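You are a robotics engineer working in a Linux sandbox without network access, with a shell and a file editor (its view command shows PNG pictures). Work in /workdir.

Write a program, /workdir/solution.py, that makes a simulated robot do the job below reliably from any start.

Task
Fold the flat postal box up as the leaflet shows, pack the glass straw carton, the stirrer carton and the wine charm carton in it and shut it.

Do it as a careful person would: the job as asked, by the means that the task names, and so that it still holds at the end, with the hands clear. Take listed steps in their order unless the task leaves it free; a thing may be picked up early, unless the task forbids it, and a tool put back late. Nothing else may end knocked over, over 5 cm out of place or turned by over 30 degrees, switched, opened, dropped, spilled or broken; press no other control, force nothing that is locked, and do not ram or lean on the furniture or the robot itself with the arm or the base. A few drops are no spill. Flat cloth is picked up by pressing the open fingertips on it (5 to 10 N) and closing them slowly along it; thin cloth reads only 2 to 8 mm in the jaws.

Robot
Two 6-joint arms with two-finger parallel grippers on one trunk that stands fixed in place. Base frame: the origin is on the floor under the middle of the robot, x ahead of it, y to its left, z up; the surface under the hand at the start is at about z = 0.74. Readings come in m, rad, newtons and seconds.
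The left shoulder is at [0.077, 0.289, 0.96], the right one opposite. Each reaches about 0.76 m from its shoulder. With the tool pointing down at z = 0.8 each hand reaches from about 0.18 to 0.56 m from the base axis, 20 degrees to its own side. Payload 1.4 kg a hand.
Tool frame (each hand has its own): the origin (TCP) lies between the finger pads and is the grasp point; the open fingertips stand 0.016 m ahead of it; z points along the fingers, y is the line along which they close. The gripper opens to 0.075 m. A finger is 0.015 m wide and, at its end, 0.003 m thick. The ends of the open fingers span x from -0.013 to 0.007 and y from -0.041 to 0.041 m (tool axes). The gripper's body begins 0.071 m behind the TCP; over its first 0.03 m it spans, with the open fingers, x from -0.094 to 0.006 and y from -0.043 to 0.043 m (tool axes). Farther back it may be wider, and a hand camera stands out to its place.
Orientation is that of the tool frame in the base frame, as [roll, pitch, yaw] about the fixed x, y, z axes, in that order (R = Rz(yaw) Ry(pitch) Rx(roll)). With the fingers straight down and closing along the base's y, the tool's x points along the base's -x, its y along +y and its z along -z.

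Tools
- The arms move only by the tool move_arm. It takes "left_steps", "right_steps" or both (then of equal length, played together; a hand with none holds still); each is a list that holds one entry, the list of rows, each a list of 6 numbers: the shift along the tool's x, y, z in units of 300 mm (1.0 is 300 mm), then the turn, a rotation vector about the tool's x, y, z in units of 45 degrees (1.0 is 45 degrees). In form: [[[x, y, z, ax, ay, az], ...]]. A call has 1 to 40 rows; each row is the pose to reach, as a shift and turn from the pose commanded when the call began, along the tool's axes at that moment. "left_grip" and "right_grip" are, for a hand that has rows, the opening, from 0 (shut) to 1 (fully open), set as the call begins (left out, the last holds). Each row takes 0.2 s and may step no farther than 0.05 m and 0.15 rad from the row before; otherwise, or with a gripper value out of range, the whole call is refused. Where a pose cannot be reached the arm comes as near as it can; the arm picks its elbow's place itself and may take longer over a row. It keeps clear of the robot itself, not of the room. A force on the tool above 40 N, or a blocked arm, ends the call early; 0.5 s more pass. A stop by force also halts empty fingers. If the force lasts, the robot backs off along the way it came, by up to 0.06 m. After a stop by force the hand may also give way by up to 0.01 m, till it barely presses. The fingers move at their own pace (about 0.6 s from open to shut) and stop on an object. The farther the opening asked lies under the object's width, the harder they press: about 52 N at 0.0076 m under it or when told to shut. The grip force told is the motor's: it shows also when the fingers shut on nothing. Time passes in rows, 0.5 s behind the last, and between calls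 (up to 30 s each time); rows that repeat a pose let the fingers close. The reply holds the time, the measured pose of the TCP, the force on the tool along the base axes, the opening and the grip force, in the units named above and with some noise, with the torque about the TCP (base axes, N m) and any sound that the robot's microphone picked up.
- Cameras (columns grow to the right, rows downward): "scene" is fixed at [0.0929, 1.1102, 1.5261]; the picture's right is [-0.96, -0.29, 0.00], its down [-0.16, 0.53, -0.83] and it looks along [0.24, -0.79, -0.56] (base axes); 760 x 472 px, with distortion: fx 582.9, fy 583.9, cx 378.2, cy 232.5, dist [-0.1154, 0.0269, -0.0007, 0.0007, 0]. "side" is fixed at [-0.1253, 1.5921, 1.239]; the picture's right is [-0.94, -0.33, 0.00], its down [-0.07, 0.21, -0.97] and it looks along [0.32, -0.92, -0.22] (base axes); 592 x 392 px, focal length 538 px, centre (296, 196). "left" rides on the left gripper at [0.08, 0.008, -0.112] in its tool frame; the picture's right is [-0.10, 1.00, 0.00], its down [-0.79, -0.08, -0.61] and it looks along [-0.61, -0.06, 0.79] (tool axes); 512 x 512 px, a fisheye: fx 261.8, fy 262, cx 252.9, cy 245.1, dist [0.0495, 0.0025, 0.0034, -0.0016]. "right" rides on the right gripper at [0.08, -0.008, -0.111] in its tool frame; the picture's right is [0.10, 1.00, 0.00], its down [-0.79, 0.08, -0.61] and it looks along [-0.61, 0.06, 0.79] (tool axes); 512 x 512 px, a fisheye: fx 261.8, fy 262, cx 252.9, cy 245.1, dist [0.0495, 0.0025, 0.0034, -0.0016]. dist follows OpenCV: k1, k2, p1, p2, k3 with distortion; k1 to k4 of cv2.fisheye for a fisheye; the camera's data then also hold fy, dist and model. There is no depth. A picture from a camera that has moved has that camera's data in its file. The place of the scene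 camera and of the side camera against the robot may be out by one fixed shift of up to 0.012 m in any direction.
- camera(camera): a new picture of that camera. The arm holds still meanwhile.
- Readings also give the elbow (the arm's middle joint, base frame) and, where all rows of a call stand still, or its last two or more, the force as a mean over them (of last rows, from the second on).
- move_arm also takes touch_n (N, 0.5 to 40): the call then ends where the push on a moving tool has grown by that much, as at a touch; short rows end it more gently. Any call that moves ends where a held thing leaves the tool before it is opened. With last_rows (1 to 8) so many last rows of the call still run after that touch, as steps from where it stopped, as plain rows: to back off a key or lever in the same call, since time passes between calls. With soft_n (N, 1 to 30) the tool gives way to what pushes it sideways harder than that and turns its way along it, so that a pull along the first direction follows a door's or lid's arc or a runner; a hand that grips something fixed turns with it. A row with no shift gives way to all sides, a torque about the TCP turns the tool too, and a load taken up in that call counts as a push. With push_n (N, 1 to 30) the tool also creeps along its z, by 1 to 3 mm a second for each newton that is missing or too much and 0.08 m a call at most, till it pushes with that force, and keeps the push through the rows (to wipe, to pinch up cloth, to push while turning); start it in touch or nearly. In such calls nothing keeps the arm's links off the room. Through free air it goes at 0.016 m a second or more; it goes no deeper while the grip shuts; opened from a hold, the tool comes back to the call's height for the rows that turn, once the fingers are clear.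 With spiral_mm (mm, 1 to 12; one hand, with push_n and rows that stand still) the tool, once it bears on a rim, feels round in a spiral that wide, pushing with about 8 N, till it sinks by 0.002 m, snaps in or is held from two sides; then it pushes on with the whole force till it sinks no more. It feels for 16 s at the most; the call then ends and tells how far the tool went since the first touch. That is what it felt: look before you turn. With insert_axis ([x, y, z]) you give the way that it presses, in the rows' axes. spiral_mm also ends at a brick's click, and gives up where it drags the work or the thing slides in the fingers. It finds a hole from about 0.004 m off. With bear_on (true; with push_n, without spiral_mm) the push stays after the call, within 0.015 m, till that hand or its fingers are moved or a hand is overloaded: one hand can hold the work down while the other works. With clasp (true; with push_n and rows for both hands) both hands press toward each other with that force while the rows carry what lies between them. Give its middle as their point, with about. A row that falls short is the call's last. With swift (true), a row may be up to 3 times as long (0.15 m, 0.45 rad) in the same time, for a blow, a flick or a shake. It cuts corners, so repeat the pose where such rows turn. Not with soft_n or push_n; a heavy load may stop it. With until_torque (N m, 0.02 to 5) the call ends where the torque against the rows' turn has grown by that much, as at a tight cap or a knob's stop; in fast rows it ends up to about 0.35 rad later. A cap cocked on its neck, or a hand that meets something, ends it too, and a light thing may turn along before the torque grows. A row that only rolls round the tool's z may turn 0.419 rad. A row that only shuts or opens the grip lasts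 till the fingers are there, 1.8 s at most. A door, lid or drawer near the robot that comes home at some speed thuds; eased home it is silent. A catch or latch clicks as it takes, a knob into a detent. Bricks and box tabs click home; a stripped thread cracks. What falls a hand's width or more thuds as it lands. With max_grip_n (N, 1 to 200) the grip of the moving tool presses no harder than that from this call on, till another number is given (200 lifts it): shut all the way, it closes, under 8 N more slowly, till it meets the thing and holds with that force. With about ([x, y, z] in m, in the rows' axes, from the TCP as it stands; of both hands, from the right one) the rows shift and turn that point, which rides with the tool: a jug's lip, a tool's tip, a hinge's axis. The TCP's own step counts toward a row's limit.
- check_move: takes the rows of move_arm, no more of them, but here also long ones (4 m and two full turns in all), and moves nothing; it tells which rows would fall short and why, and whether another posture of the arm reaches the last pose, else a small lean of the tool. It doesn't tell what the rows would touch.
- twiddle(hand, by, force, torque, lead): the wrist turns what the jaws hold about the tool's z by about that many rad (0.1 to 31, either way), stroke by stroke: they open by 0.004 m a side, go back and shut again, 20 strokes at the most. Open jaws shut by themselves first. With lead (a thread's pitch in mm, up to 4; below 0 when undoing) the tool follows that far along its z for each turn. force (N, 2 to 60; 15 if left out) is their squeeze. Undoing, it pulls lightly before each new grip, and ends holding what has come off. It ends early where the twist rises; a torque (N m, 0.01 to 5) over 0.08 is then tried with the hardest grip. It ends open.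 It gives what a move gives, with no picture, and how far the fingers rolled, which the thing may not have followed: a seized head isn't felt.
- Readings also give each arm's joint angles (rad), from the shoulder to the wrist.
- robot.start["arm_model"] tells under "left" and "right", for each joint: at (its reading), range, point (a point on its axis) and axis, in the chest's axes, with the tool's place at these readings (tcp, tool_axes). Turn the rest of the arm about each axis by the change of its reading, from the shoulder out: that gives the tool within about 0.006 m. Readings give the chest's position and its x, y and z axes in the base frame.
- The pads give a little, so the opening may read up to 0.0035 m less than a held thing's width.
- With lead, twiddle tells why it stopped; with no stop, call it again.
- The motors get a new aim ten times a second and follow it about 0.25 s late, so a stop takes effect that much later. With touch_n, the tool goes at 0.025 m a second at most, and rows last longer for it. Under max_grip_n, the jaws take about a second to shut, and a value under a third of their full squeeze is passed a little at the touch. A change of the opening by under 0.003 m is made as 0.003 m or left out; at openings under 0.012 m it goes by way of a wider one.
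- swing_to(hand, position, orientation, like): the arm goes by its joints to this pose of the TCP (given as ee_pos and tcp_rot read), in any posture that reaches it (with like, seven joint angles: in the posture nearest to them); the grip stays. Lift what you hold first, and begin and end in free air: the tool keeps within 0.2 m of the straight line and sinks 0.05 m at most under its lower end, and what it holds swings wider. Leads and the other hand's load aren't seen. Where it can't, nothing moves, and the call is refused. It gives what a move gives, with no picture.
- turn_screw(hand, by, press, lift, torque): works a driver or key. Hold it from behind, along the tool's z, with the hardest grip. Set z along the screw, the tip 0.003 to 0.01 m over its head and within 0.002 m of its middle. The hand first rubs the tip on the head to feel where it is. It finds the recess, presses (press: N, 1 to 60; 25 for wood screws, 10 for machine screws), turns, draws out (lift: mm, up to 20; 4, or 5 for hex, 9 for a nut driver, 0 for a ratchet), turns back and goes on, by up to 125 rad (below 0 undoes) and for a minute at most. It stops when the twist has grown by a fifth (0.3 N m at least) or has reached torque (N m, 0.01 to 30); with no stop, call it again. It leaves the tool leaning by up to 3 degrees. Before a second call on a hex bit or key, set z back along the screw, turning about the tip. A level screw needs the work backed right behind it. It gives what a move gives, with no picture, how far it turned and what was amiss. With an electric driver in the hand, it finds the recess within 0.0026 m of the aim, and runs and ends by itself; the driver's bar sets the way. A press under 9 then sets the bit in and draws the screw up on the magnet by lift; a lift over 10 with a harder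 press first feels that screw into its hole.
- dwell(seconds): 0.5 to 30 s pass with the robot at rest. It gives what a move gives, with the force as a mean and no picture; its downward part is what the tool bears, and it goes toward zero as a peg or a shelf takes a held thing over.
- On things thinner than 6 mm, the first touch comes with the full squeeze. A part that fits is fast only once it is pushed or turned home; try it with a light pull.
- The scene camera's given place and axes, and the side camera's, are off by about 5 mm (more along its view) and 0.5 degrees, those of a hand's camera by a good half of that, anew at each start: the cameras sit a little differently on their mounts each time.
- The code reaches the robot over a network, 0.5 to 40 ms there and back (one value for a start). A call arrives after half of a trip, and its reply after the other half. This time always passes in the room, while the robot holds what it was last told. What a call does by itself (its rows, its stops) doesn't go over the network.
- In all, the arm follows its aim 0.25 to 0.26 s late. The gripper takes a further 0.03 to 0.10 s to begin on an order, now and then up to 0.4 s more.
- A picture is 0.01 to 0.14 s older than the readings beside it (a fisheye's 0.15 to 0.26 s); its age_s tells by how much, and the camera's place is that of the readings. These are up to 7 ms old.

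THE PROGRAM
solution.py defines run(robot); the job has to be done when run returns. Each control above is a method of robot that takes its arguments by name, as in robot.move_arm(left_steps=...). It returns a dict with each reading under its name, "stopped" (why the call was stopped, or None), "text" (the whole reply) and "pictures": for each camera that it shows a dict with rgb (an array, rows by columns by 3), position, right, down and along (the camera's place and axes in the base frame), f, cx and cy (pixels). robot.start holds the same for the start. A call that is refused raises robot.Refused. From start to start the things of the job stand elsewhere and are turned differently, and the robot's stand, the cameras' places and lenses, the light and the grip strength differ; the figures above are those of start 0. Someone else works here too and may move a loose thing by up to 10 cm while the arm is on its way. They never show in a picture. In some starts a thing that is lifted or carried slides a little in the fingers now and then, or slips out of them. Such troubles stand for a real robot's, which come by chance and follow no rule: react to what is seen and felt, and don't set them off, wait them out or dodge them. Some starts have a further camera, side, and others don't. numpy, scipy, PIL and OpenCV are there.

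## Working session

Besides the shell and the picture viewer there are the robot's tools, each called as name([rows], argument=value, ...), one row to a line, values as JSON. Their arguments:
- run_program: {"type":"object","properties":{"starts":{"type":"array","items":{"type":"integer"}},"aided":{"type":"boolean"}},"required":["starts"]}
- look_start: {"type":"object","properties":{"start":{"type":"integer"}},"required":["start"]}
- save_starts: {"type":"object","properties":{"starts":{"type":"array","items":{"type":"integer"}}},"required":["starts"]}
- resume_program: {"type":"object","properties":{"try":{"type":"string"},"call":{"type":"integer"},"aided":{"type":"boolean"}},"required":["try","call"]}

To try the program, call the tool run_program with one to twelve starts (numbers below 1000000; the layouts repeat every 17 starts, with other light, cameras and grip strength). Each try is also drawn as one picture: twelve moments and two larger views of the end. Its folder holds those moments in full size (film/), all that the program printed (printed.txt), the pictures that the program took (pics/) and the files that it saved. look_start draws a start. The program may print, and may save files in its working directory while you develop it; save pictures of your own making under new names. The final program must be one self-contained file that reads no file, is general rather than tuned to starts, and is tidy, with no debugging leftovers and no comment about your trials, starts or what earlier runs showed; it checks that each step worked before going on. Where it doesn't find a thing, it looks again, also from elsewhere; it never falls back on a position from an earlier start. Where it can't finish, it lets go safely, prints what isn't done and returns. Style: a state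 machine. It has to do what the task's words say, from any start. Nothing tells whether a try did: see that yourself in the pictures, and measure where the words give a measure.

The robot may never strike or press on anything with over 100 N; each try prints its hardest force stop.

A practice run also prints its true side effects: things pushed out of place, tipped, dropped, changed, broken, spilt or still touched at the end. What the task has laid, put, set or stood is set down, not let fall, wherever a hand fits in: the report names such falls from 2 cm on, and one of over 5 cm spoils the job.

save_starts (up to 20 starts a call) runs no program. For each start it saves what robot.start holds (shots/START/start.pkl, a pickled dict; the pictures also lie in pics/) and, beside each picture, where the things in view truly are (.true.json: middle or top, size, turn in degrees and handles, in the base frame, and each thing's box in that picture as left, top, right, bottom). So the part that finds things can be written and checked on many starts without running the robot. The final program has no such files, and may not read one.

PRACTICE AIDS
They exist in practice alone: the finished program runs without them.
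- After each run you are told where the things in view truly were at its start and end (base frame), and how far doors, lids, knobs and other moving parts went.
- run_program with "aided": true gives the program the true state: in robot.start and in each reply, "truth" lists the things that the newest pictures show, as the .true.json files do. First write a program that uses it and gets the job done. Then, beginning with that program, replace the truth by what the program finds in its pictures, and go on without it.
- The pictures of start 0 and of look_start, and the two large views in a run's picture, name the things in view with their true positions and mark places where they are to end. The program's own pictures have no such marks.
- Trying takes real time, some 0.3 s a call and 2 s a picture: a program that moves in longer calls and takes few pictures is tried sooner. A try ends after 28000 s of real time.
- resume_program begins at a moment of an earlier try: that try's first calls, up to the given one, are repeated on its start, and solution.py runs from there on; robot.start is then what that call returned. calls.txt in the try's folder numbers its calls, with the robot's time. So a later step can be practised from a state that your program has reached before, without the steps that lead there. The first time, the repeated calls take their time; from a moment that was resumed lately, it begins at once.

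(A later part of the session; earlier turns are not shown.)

```bash
cd /workdir/dev; cat kin.py arm.py model.py space.py
```

```text
import numpy as np
import cv2
from itertools import product
from functools import partial, lru_cache
from scipy.spatial.transform import Rotation as Rot

def rotvec(v):
    v = np.asarray(v, float); a = np.linalg.norm(v)
    if a < 1e-12: return np.eye(3)
    k = v / a; K = np.array([[0,-k[2],k[1]],[k[2],0,-k[0]],[-k[1],k[0],0]])
    return np.eye(3) + np.sin(a)*K + (1-np.cos(a))*K@K
def logrot(R): return Rot.from_matrix(R).as_rotvec()
def rx(d): return rotvec([np.radians(d),0,0])
def ry(d): return rotvec([0,np.radians(d),0])
def rz(d): return rotvec([0,0,np.radians(d)])
def pose(p, R=None):
    T = np.eye(4); T[:3,3] = p
    if R is not None: T[:3,:3] = R
    return T
def inv(T):
    return pose(-T[:3,:3].T@T[:3,3], T[:3,:3].T)
def app(T,P): return np.asarray(P,float)@T[:3,:3].T+T[:3,3]
def unit(v):
    v = np.asarray(v, float); return v/np.linalg.norm(v)
def frame(z, x):
    z = unit(z); x = np.asarray(x,float); x = unit(x - z*(x@z))
    return np.column_stack([x, np.cross(z,x), z])
def rpy(R): return Rot.from_matrix(R).as_euler('xyz')
def from_rpy(a): return Rot.from_euler('xyz', a).as_matrix()
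DOWN=frame([0,0,-1],[-1,0,0])
SIDE={'left':1,'right':-1}
LIM=np.array([[-2.58,3.01],[-1.535,2.059],[0.035,3.054],[-1.535,1.535],[0.035,3.106],[-2.059,2.059]])
R0=np.array([[0,0,1.],[0,1,0],[-1,0,0]])
def ik(hand,T):
    """joint angles (6) as read, and margin to limits (rad); margin<0: unreachable"""
    s=SIDE[hand]; R=T[:3,:3]
    W=T[:3,3]-R@np.array([0.044,0,0.1663])-np.array([0.06,0.3*s,0.96])
    a1=np.arctan2(W[1],W[0]); c,n=np.cos(a1),np.sin(a1)
    M=np.array([[c,n,0],[-n,c,0],[0,0,1]])@R@R0.T
    phi=np.arctan2(-M[2,0],M[0,0]); a5=np.arcsin(np.clip(M[1,0],-1,1)); a6=np.arctan2(-M[1,2],M[1,1])
    if phi<-np.pi/2: phi+=2*np.pi
    r=np.hypot(W[0],W[1])-0.02-0.074*np.cos(phi); z=W[2]+0.074*np.sin(phi)
    L1,L2,g=0.264,np.hypot(0.245,0.06),np.arctan2(0.06,0.245)
    d=np.hypot(r,z); ce=(d*d-L1*L1-L2*L2)/(2*L1*L2)
    e=np.arccos(np.clip(ce,-1,1))
    q2=np.arctan2(r,z)-np.arctan2(L2*np.sin(e),L1+L2*np.cos(e)); q3=e+g
    q4=phi-q2-q3+np.pi/2
    q=np.array([-s*a1,q2,q3,q4,np.pi/2+s*a5,-s*a6])
    m=min((q-LIM[:,0]).min(),(LIM[:,1]-q).min(),(L1+L2-0.009-d)*10)
    return q,m
def links(hand,q):
    """shoulder, elbow, wrist pitch, wrist centre, tool pose"""
    s=SIDE[hand]; A=rotvec([0,0,-s*q[0]]); p0=np.array([0.06,0.3*s,0.96])+A@[0.02,0,0]
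    p1=p0+A@rotvec([0,q[1],0])@[0,0,0.264]
    B=A@rotvec([0,q[1]+q[2]-np.pi/2,0]); p2=p1+B@[0.245,0,0.06]
    C=B@rotvec([0,q[3],0]); p3=p2+C@[0.074,0,0]
    R=C@rotvec([0,0,s*(q[4]-np.pi/2)])@rotvec([-s*q[5],0,0])@R0
    return p0,p1,p2,p3,pose(p3+R@[0.044,0,0.1663],R),C
CAM_R=np.array([[0,1,0],[-0.7915,0,-0.6112],[-0.6112,0,0.7915]])
def look_pose(cam_pos, target, down):
    al=unit(np.array(target,float)-cam_pos); rt=unit(np.cross(down,al)); dn=np.cross(al,rt)
    R=np.column_stack([rt,dn,al])@CAM_R; u,_,vt=np.linalg.svd(R); R=u@vt
    return pose(np.array(cam_pos)-R@np.array([0.08,0,-0.112]),R)
def jac(hand,q):
    s=SIDE[hand]; p0,p1,p2,p3,T,C=links(hand,q); y=C[:,1]
    ax=np.array([[0,0,-s],y,y,y,s*C[:,2],-s*T[:3,2]]); pt=np.array([[0.06,0.3*s,0.96],p0,p1,p2,p3,p3])
    return np.vstack([np.cross(ax,T[:3,3]-pt).T,ax.T])
# ---- how the real arm differs from its readings
STIFF=np.array([80,80,80,11,10.5,10.])                 # N m per rad of command ahead of the joint
DRAG=np.array([4.5,12.5,9.,8.,8.5,6.])*1e-3          # rad by which a joint trails its command
FLEX=np.array([1.5,0.7,0.7,4.3,2.8,3.])*1e-3         # rad per N m that the readings do not show
PLAY=np.array([3.3,0.6,0.,0.2,1.1,0.4])*1e-3         # rad of backlash
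ARM_MEAN=np.r_[np.zeros(6),0,0,-0.002,-0.002,-0.015,0,np.zeros(6)]
ARM_SIGMA=np.r_[0.008,0.014,0.01,0.033,0.026,0.03,0.009,0.003,0.003,0.004,0.005,0.002,0.003,0.002,0.003,[0.005]*3]
def small(d): return pose(d[:3],rotvec(d[3:]))
def weight_torque(h,q):
    p0,p1,p2,p3,T,C=links(h,q); y=C[:,1]; s=SIDE[h]
    m=np.array([1.3,0.9,0.45,0.35,0.65]); c=np.array([(p0+p1)/2,(p1+p2)/2,(p2+p3)/2,p3+T[:3,2]*0.02,app(T,[-0.038,0,-0.09])])
    out=[0.]
    for j,(a,p) in enumerate(zip((y,y,y,s*C[:,2],-s*T[:3,2]),(p0,p1,p2,p3,p3))):
        d=m[j:]@(c[j:]-p)*9.81; out.append(a[1]*d[0]-a[0]*d[1])
    return np.array(out)
def bent(h,q,sense,tau=0.):
    return q+FLEX*(weight_torque(h,q)-tau)-PLAY*sense
def real_pose(h,x,q):
    o=np.array([0.06,0.3*SIDE[h],0.96]); R=rotvec(x[9:12])
    return pose(o+x[6:9]-R@o,R)@links(h,q+x[:6])[4]
def joints_for(h,x,T):
    o=np.array([0.06,0.3*SIDE[h],0.96]); R=rotvec(x[9:12])
    q,_=ik(h,inv(pose(o+x[6:9]-R@o,R))@T)
    return q-x[:6]
# ---- the blank: u toward the lid, v to the left, w up; hinge lines at mid thickness
CARD=0.003
def _mirror(pts): return [(u,-v) for u,v in pts][::-1]
def _sym(half): return half+_mirror(half)
_ear=[(0.0732,0.1035),(0.132,0.1035),(0.132,0.1425),(0.112,0.1535),(0.0732,0.1535)]
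_fear=[(-u,v) for u,v in _ear][::-1]
_side=[(-0.0732,0.1015),(0.0732,0.1015),(0.0732,0.1548),(-0.0732,0.1548)]
_wing=[(0.134,0.097),(0.266,0.097),(0.249,0.142),(0.187,0.142),(0.171,0.135),(0.156,0.125),(0.143,0.112)]
# name: parent, hinge point, hinge axis, outline
PANELS={
 'floor':(None,None,None,_sym([(0.0766,0.1015),(-0.0766,0.1015)])),
 'L':('floor',(0,0.1015),(1,0),_side),'R':('floor',(0,-0.1015),(-1,0),_mirror(_side)),
 'lf':('L',(-0.0732,0),(0,1),_fear),'rf':('R',(-0.0732,0),(0,1),_mirror(_fear)),
 'lb':('L',(0.0732,0),(0,-1),_ear),'rb':('R',(0.0732,0),(0,-1),_mirror(_ear)),
 'F':('floor',(-0.0766,0),(0,1),_sym([(-0.0766,0.1025),(-0.1296,0.1025)])),
 'T':('F',(-0.1296,0),(0,1),_sym([(-0.1296,0.0985),(-0.1363,0.0985)])),
 'I':('T',(-0.1363,0),(0,1),_sym([(-0.1363,0.0985),(-0.188,0.0975),(-0.188,0.074),(-0.191,0.072),(-0.191,0.042),(-0.188,0.040)])),
 'B':('floor',(0.0766,0),(0,-1),_sym([(0.1297,0.1015),(0.0766,0.1015)])),
 'D':('B',(0.1297,0),(0,-1),_sym([(0.273,0.097),(0.1297,0.097)])),
 'lw':('D',(0,0.097),(1,0),_wing),'rw':('D',(0,-0.097),(-1,0),_mirror(_wing)),
 'P':('D',(0.273,0),(0,-1),_sym([(0.318,0.078),(0.273,0.090)])),
}
def panel_poses(ang):
    """box-frame pose of each panel's flat coordinates for hinge angles in degrees"""
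    return _poses(tuple(ang.get(n,0.) for n in PANELS))
@lru_cache(2000)
def _poses(values):
    out={}; ang=dict(zip(PANELS,values))
    for n,(parent,pt,ax,_) in PANELS.items():
        if parent is None: out[n]=np.eye(4); continue
        R=rotvec(np.array([*ax,0.])*np.radians(ang.get(n,0.))); p=np.array([*pt,CARD/2])
        out[n]=out[parent]@pose(p-R@p,R)
    return out
# ---- room for the arms: each arm is a set of balls, everything else a set of blocks
def _hand_balls():
    out=[]
    for z,t,x0,n in ((0.013,0.003,-0.005,2),(0.0,0.005,-0.016,2),(-0.018,0.009,-0.031,3),(-0.038,0.016,-0.048,4),(-0.056,0.024,-0.05,3)):
        out+=[(x,s*t/2,z,t/2,s) for x in np.linspace(x0+t/2,0.007-t/2,n) for s in (1,-1)]
    out+=[(x,y,-0.085,0.019,0) for x in (-0.078,-0.044,-0.01) for y in (-0.028,0,0.028)]
    out+=[(-0.044,0,-0.12,0.033,0),(-0.044,0,-0.16,0.036,0),(0.01,0,-0.122,0.012,0),(0.04,0,-0.122,0.012,0),(0.085,0,-0.118,0.024,0)]
    return np.array(out)
HAND=_hand_balls()
FINGERS=int((HAND[:,4]!=0).sum())
RADII=np.r_[HAND[:,3],0.035,0.036,0.04,[0.036]*5,[0.045]*4]
def balls(h,q,opening):
    p0,p1,p2,p3,T,C=links(h,q); P=HAND[:,:3].copy(); P[:,1]+=HAND[:,4]*opening/2
    k=np.linspace(0.15,0.95,5)[:,None]; up=p1+0.03*unit(p1-(p0+p2)/2)
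    return np.vstack([app(T,P),p3+C[:,2]*0.05,(p2+p3)/2+C[:,2]*0.03,p2,p2+(up-p2)*k,p1+(p0-p1)*np.linspace(0,0.6,4)[:,None]])
def block(T,lo,hi):
    lo,hi=np.array(lo,float),np.array(hi,float)
    return inv(T@pose((lo+hi)/2)),(hi-lo)/2
def panel_blocks(B,ang,skip=()):
    return [block(B@T,[*np.min(PANELS[n][3],0),0],[*np.max(PANELS[n][3],0),CARD]) for n,T in panel_poses(ang).items() if n not in skip]
def gaps(P,blocks):
    """how far each ball is from the nearest block"""
    if not blocks: return np.ones(len(P))
    I=np.array([b[0] for b in blocks]); half=np.array([b[1] for b in blocks])
    d=np.abs(P@I[:,:3,:3].transpose(0,2,1)+I[:,None,:3,3])-half[:,None]
    return (np.linalg.norm(np.maximum(d,0),axis=2)+np.minimum(d.max(2),0)).min(0)-RADII[:len(P)]
def apart(P,Q):
    return (np.linalg.norm(P[:,None]-Q,axis=2)-RADII[:,None]-RADII).min()
SLAB=[block(np.eye(4),[-0.2,-0.5,0.83],[0.15,0.5,0.895])]
def lean(azimuth,tilt,roll=0):
    """fingers down, then pointing by `tilt` toward `azimuth`; `roll` turns the jaws"""
    return rz(azimuth)@ry(-tilt)@rz(roll)@DOWN
```

```bash
cd /workdir/dev; cat hw2.py; cat calfix.py; cat e1.py
```

```text
import pickle,re
LOG=open('log.txt','w') if 'NOLOG' not in globals() else None
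def log(*a): print(*a,file=LOG,flush=True)
np.set_printoptions(precision=4,suppress=True,linewidth=200)
TIP=np.array([0,0,0.015]); TABLE=0.74; UP=np.array([0,0,1.])
def meas(r,h): return pose(r[h+'_ee_pos'],from_rpy(r[h+'_tcp_rot']))
class Way:
    """the tool's point `at` stands at p with the axes R and pushes with F"""
    def __init__(s,p,R,F=(0,0,0),at=TIP,M=(0,0,0)):
        s.p,s.R,s.F,s.at,s.M=np.array(p,float),R,np.array(F,float),np.array(at,float),np.array(M,float)
    @property
    def T(s): return pose(s.p-s.R@s.at,s.R)
    def within(s,B): return Way(app(B,s.p),B[:3,:3]@s.R,B[:3,:3]@s.F,s.at,B[:3,:3]@s.M)
    def shifted(s,d,F=(0,0,0)): return Way(s.p+d,s.R,F,s.at)
def mix(a,b,t):
    pa=app(a.T,b.at); Ma=a.M+np.cross(a.p-pa,a.F)
    return Way(pa+(b.p-pa)*t,rotvec(logrot(b.R@a.R.T)*t)@a.R,a.F+(b.F-a.F)*t,b.at,Ma+(b.M-Ma)*t)
def between(a,b,step,ang):
    pa=app(a.T,b.at); w=logrot(b.R@a.R.T)
    ramp=1. if np.linalg.norm(a.F)<1.5 and np.linalg.norm(b.F)<4.5 else 2.5
    n=int(np.ceil(max(1,np.linalg.norm(b.p-pa)/step,np.linalg.norm(b.T[:3,3]-a.T[:3,3])/0.03,np.linalg.norm(w)/ang,np.linalg.norm(b.F-a.F)/ramp)-1e-6))
    return [mix(a,b,t) for t in np.arange(1,n+1)/n]
class Halt(Exception): pass
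class Bot:
    def __init__(s,robot,cal):
        s.angles=true_angles(robot.start.get('truth')); s.calls=0; s.adrift=set(SIDE); s.ang={}; s.robot=robot; s.r=robot.start; s.rec=[]; s.x={h:np.array(cal[h]) for h in SIDE}; s.truth=s.r.get('truth')
        s.cmd={h:meas(s.r,h) for h in SIDE}; s.sense={h:np.zeros(6) for h in SIDE}; s.tau={h:np.zeros(6) for h in SIDE}
        s.q={h:s.read(h) for h in SIDE}; s.way={h:Way(app(s.T(h),TIP),s.T(h)[:3,:3]) for h in SIDE}; s.grip={h:1. for h in SIDE}
    def read(s,h): return ik(h,meas(s.r,h))[0]
    def T(s,h): return real_pose(h,s.x[h],bent(h,s.read(h),s.sense[h],s.tau[h]))
    def at(s,h): return app(s.T(h),s.way[h].at)
    def push(s,h):
        q=s.read(h); tau=STIFF*(ik(h,s.cmd[h])[0]-q-DRAG*s.sense[h]); J=jac(h,q); T=meas(s.r,h)
        Jp=J[:3]+np.cross(J[3:].T,T[:3,:3]@s.way[h].at).T; w=1/(STIFF*DRAG)
        return np.linalg.lstsq(Jp.T*w[:,None],tau*w,rcond=None)[0]
    def note(s,r,tag=''):
        s.r=r; s.truth=r.get('truth') or s.truth; s.angles.update(true_angles(s.truth))
        s.calls+=1; s.rec.append(dict(tag=tag,call=s.calls,tau=dict(s.tau),way={h:vars(w) for h,w in s.way.items()},grip=dict(s.grip),ang=dict(s.ang),cmd=dict(s.cmd),q=dict(s.q),sense=dict(s.sense),r={k:v for k,v in r.items() if k!='pictures'}))
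    def save(s): pickle.dump(s.rec,open('rec.pkl','wb'))
    def command(s,h,w,sense=None):
        q=joints_for(h,s.x[h],w.T); tau=jac(h,q).T@np.r_[w.F,np.cross(w.R@w.at,w.F)+w.M]
        q=q-FLEX*(weight_torque(h,q)-tau)
        s.sense[h]=np.clip(s.sense[h]+((q-s.q[h])/0.002 if sense is None else sense),-1,1); s.q[h]=q; s.tau[h]=tau; s.way[h]=w
        return links(h,q+(DRAG+PLAY)*s.sense[h]+tau/STIFF)[4]
    def swing(s,h,w):
        T=s.command(h,w); s.cmd[h]=T
        s.note(s.robot.swing_to(hand=h,position=list(T[:3,3]),orientation=list(rpy(T[:3,:3])),like=s.r[h+'_joint angles']),'swing'); s.adrift.discard(h)
    def move(s,paths,grips={},step=0.025,ang=0.1,tag='',carry=False,sense=None,**kw):
        cmds={}
        for h,ws in paths.items():
            ws=[s.way[h]]+(ws if isinstance(ws,list) else [ws]); cmds[h]=[]; last=s.cmd[h]
            for w in [w for a,b in zip(ws,ws[1:]) for w in between(a,b,step,ang)]:
                T=s.command(h,w,sense); D=inv(last)@T; v=logrot(D[:3,:3]); n=int(max(np.linalg.norm(D[:3,3])/0.048,np.linalg.norm(v)/0.145))+1
                cmds[h]+=[last@pose(D[:3,3]*t,rotvec(v*t)) for t in np.arange(1,n+1)/n]; last=T
        n=max(map(len,cmds.values())); cmds={h:c+[c[-1]]*(n-len(c)) for h,c in cmds.items()}; grips=dict(grips)
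        while n:
            a={}; held=dict(s.cmd)
            for h,c in cmds.items():
                I=inv(s.cmd[h]); s.cmd[h]=c[:40][-1]
                a[h+'_steps']=[[np.r_[D[:3,3]/0.3,logrot(D[:3,:3])/(np.pi/4)].tolist() for D in (I@T for T in c[:40])]]
                if h in grips: a[h+'_grip']=s.grip[h]=grips.pop(h)
            r=s.robot.move_arm(**a,**kw); s.note(r,tag); done=40
            why=r['stopped'] or [f'{k}: {r[k]}' for k in r if 'reach' in k]
            if why: s.adrift=set(SIDE)
            if why and not r['stopped']:
                log('(',str(why)[-110:],')')
                if all(float(d)<0.02 and float(t)<0.12 for d,t in re.findall(r'short by ([\d.]+) m and ([\d.]+) rad',str(why))): why=None
            if 'left the tool' in str(why) and not carry:
                done=min(int(re.search(r'row (\d+)',why)[1]),n)-1; log('(slip stop)'); rest={}
                for h in SIDE:
                    c=cmds[h][done:] if h in cmds else [held[h]]*(n-done); s.cmd[h]=meas(r,h); D=inv(s.cmd[h])@c[0]
                    rest[h]=[s.cmd[h]@pose(D[:3,3]*t,rotvec(logrot(D[:3,:3])*t)) for t in (0.25,0.5,0.75)]+c
                cmds=rest; n+=3-done; continue
            if why:
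                for h in SIDE:
                    if 'now the measured' in str(why): s.resync(h)
                raise Halt(f'{tag} {why}')
            cmds={h:c[40:] for h,c in cmds.items()}; n=max(n-40,0)
    def resync(s,h):
        s.cmd[h]=meas(s.r,h); s.tau[h]=np.zeros(6); T=s.T(h); s.way[h]=Way(app(T,TIP),T[:3,:3]); s.q[h]=s.read(h)
    def let_go(s,h,opening=1.,**kw):
        r=s.robot.move_arm(**{h+'_steps':[[[0.]*6]*3],h+'_grip':opening},**kw); s.note(r,'open'); s.grip[h]=opening
    def wait(s,t): s.note(s.robot.dwell(seconds=t),'dwell')
    def pic(s,c,name=None):
        r=s.robot.camera(camera=c); s.calls+=1; p=r['pictures'][c]; s.truth=r.get('truth')
        if name: pickle.dump(dict(p=p,truth=s.truth,r={k:v for k,v in s.r.items() if k!='pictures'},cmd=s.cmd,sense=s.sense,tau=s.tau,x=s.x),open(name+'.pkl','wb'))
        return p
SHORT={'front wall':'F','wall top':'T','inner wall':'I','left side':'L','right side':'R','left front ear':'lf','right front ear':'rf','left back ear':'lb','right back ear':'rb','back wall':'B','lid':'D','left lid wing':'lw','right lid wing':'rw','lid flap':'P'}
def true_angles(truth): return {SHORT[t['name'][16:]]:t['now'] for t in truth or [] if 'now' in t and t['name'][16:] in SHORT}
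def angles(truth):
    d=true_angles(truth); return ' '.join(f'{k}={d[k]:.0f}' for k in globals().get('SHOW',SHORT.values()) if k in d and abs(d[k])>0.6)
def true_box(truth):
    T={t['name']:t for t in truth}; b=T['flat postal box']; P=[(0,0)];Q=[b['centre'][:2]]
    for n,p in {'left side':(0,0.1015),'right side':(0,-0.1015),'front wall':(-0.0766,0),'back wall':(0.0766,0)}.items():
        if 'flat postal box '+n in T: P.append(p);Q.append(T['flat postal box '+n]['pivot'][:2])
    P=np.array(P)@[1,1j];Q=np.array(Q)@[1,1j]; a=np.radians(b['yaw']+90)
    if len(P)>3: a=np.angle(((Q-Q.mean())*np.conj(P-P.mean())).sum())
    c=Q.mean()-np.exp(1j*a)*P.mean()
    return pose([c.real,c.imag,TABLE],rz(np.degrees(a)))
def report(b,B,tag,hs=('left',)):
    r=b.r; o=f'{tag} t={r["time"]:.0f}'; ii=lambda v:' '.join(f'{x:.0f}' for x in v)
    for h in hs:
        o+=f' | {h[0]} ({ii(app(inv(B),b.at(h))*1e3)}) e({ii((b.at(h)-b.way[h].p)@B[:3,:3]*1e3)}) F({ii(b.push(h)@B[:3,:3])}) g{r[h+"_opening"]*1e3:.0f}'
    bx=[t for t in b.truth or [] if t['name']=='flat postal box']
    if bx: o+=f' | box {ii(app(inv(B),bx[0]["centre"])*1e3)} {(bx[0]["yaw"]+90-np.degrees(np.arctan2(B[1,0],B[0,0]))+180)%360-180:.0f} {bx[0].get("tilt")}'
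    o+=' '+angles(b.truth)
    for k in r:
        if 'sound' in k or 'hear' in k: o+=f' {k}:{r[k]}'
    log(o)
def run(robot):
    p=np.array(robot.start['left_ee_pos']); st=globals().get('START') or min({'0':0.3169,'13':0.2718,'9':0.2532}.items(),key=lambda kv:abs(kv[1]-p[0]))[0]
    b=Bot(robot,{h:CAL[st,h] for h in SIDE})
    if 'RESUME' in globals():
        import glob
        R=pickle.load(open(glob.glob(f'/workdir/runs/{RESUME[0]:03d}_*/rec.pkl')[0],'rb')); k=[k for k in R if k['call']<=RESUME[1]][-1]; b.calls=RESUME[1]
        b.cmd,b.q,b.sense,b.tau,b.grip,b.ang=(k[n] for n in ('cmd','q','sense','tau','grip','ang')); b.way={h:Way(**w) for h,w in k['way'].items()}; b.truth=b.truth or k['r']['truth']
    try: experiment(b)
    except Halt as e: log("HALT",e)
    except Exception:
        import traceback; log(traceback.format_exc()[-700:])
    finally: b.save(); log('calls',b.calls)
CAL={('0', 'left'): [0.01101, -0.00343, 0.01005, 0.03533, 0.03961, 0.00054, 0.01082, -0.00193, -0.00337, -0.00438, -0.01065, -0.00069, -0.00168, 0.00058, -0.00105, -0.00304, -0.00136, -0.00017], ('0', 'right'): [-0.01057, 0.00881, -0.00483, -0.03237, -0.04239, -0.02994, -0.00915, -0.00345, -0.00152, -0.00521, -0.01918, -0.00067, 0.0006, 0.00081, 0.00101, 0.00097, -0.00608, -0.00105], ('13', 'left'): [-0.00083, 0.01163, -0.00915, -0.03639, -0.01154, -0.01669, -0.01085, 0.00104, -0.00274, 0.00035, -0.01877, 6e-05, 0.00027, 0.00229, -0.00286, -0.00668, -0.00269, -0.00017], ('13', 'right'): [0.00148, -0.00182, 0.00357, 0.01122, 0.00917, -0.05987, 0.00481, 0.00264, -0.00265, -0.00227, -0.01144, 9e-05, -0.00072, -0.00011, -0.00517, 0.00119, -0.00553, -0.00163], ('9', 'left'): [0.00036, -0.0042, 0.00294, -0.03911, -0.00358, -0.00966, -0.01005, 0.00021, -0.00385, 0.00169, -0.01565, -2e-05, -0.00674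, 0.002, 0.00673, -0.00419, -0.00239, -0.00024], ('9', 'right'): [-0.00391, 0.00404, 0.00225, 0.02803, -0.00527, -0.02077, 0.00705, 0.00045, -0.00145, -0.00579, -0.01621, -0.00025, 0.00188, 0.0001, 0.00088, -0.00854, -0.00192, -0.0006]}
START='0'; RESUME=(61,386); SHOW=('T','lb','rb','B','D','lw','rw','P')
def need(ok):
    if not ok: raise Halt('failed')
def experiment(b):
    j=Job(b); j.look(); w=j.world; w.ang['rf']=90
    j.turn_ear('rb'); need(w.ang['rb']>90)
    j.sweep_lid(0); need(w.ang['D']<25); w.ang['B']=b.angles['B']=max(w.ang['B'],43)
    j.slide(pose([0.36,0.16,TABLE],rz(15)),'LR'); j.park('left'); j.park('right')
    j.turn_lid('lw'); j.turn_lid('rw'); j.turn_lid('P')
```

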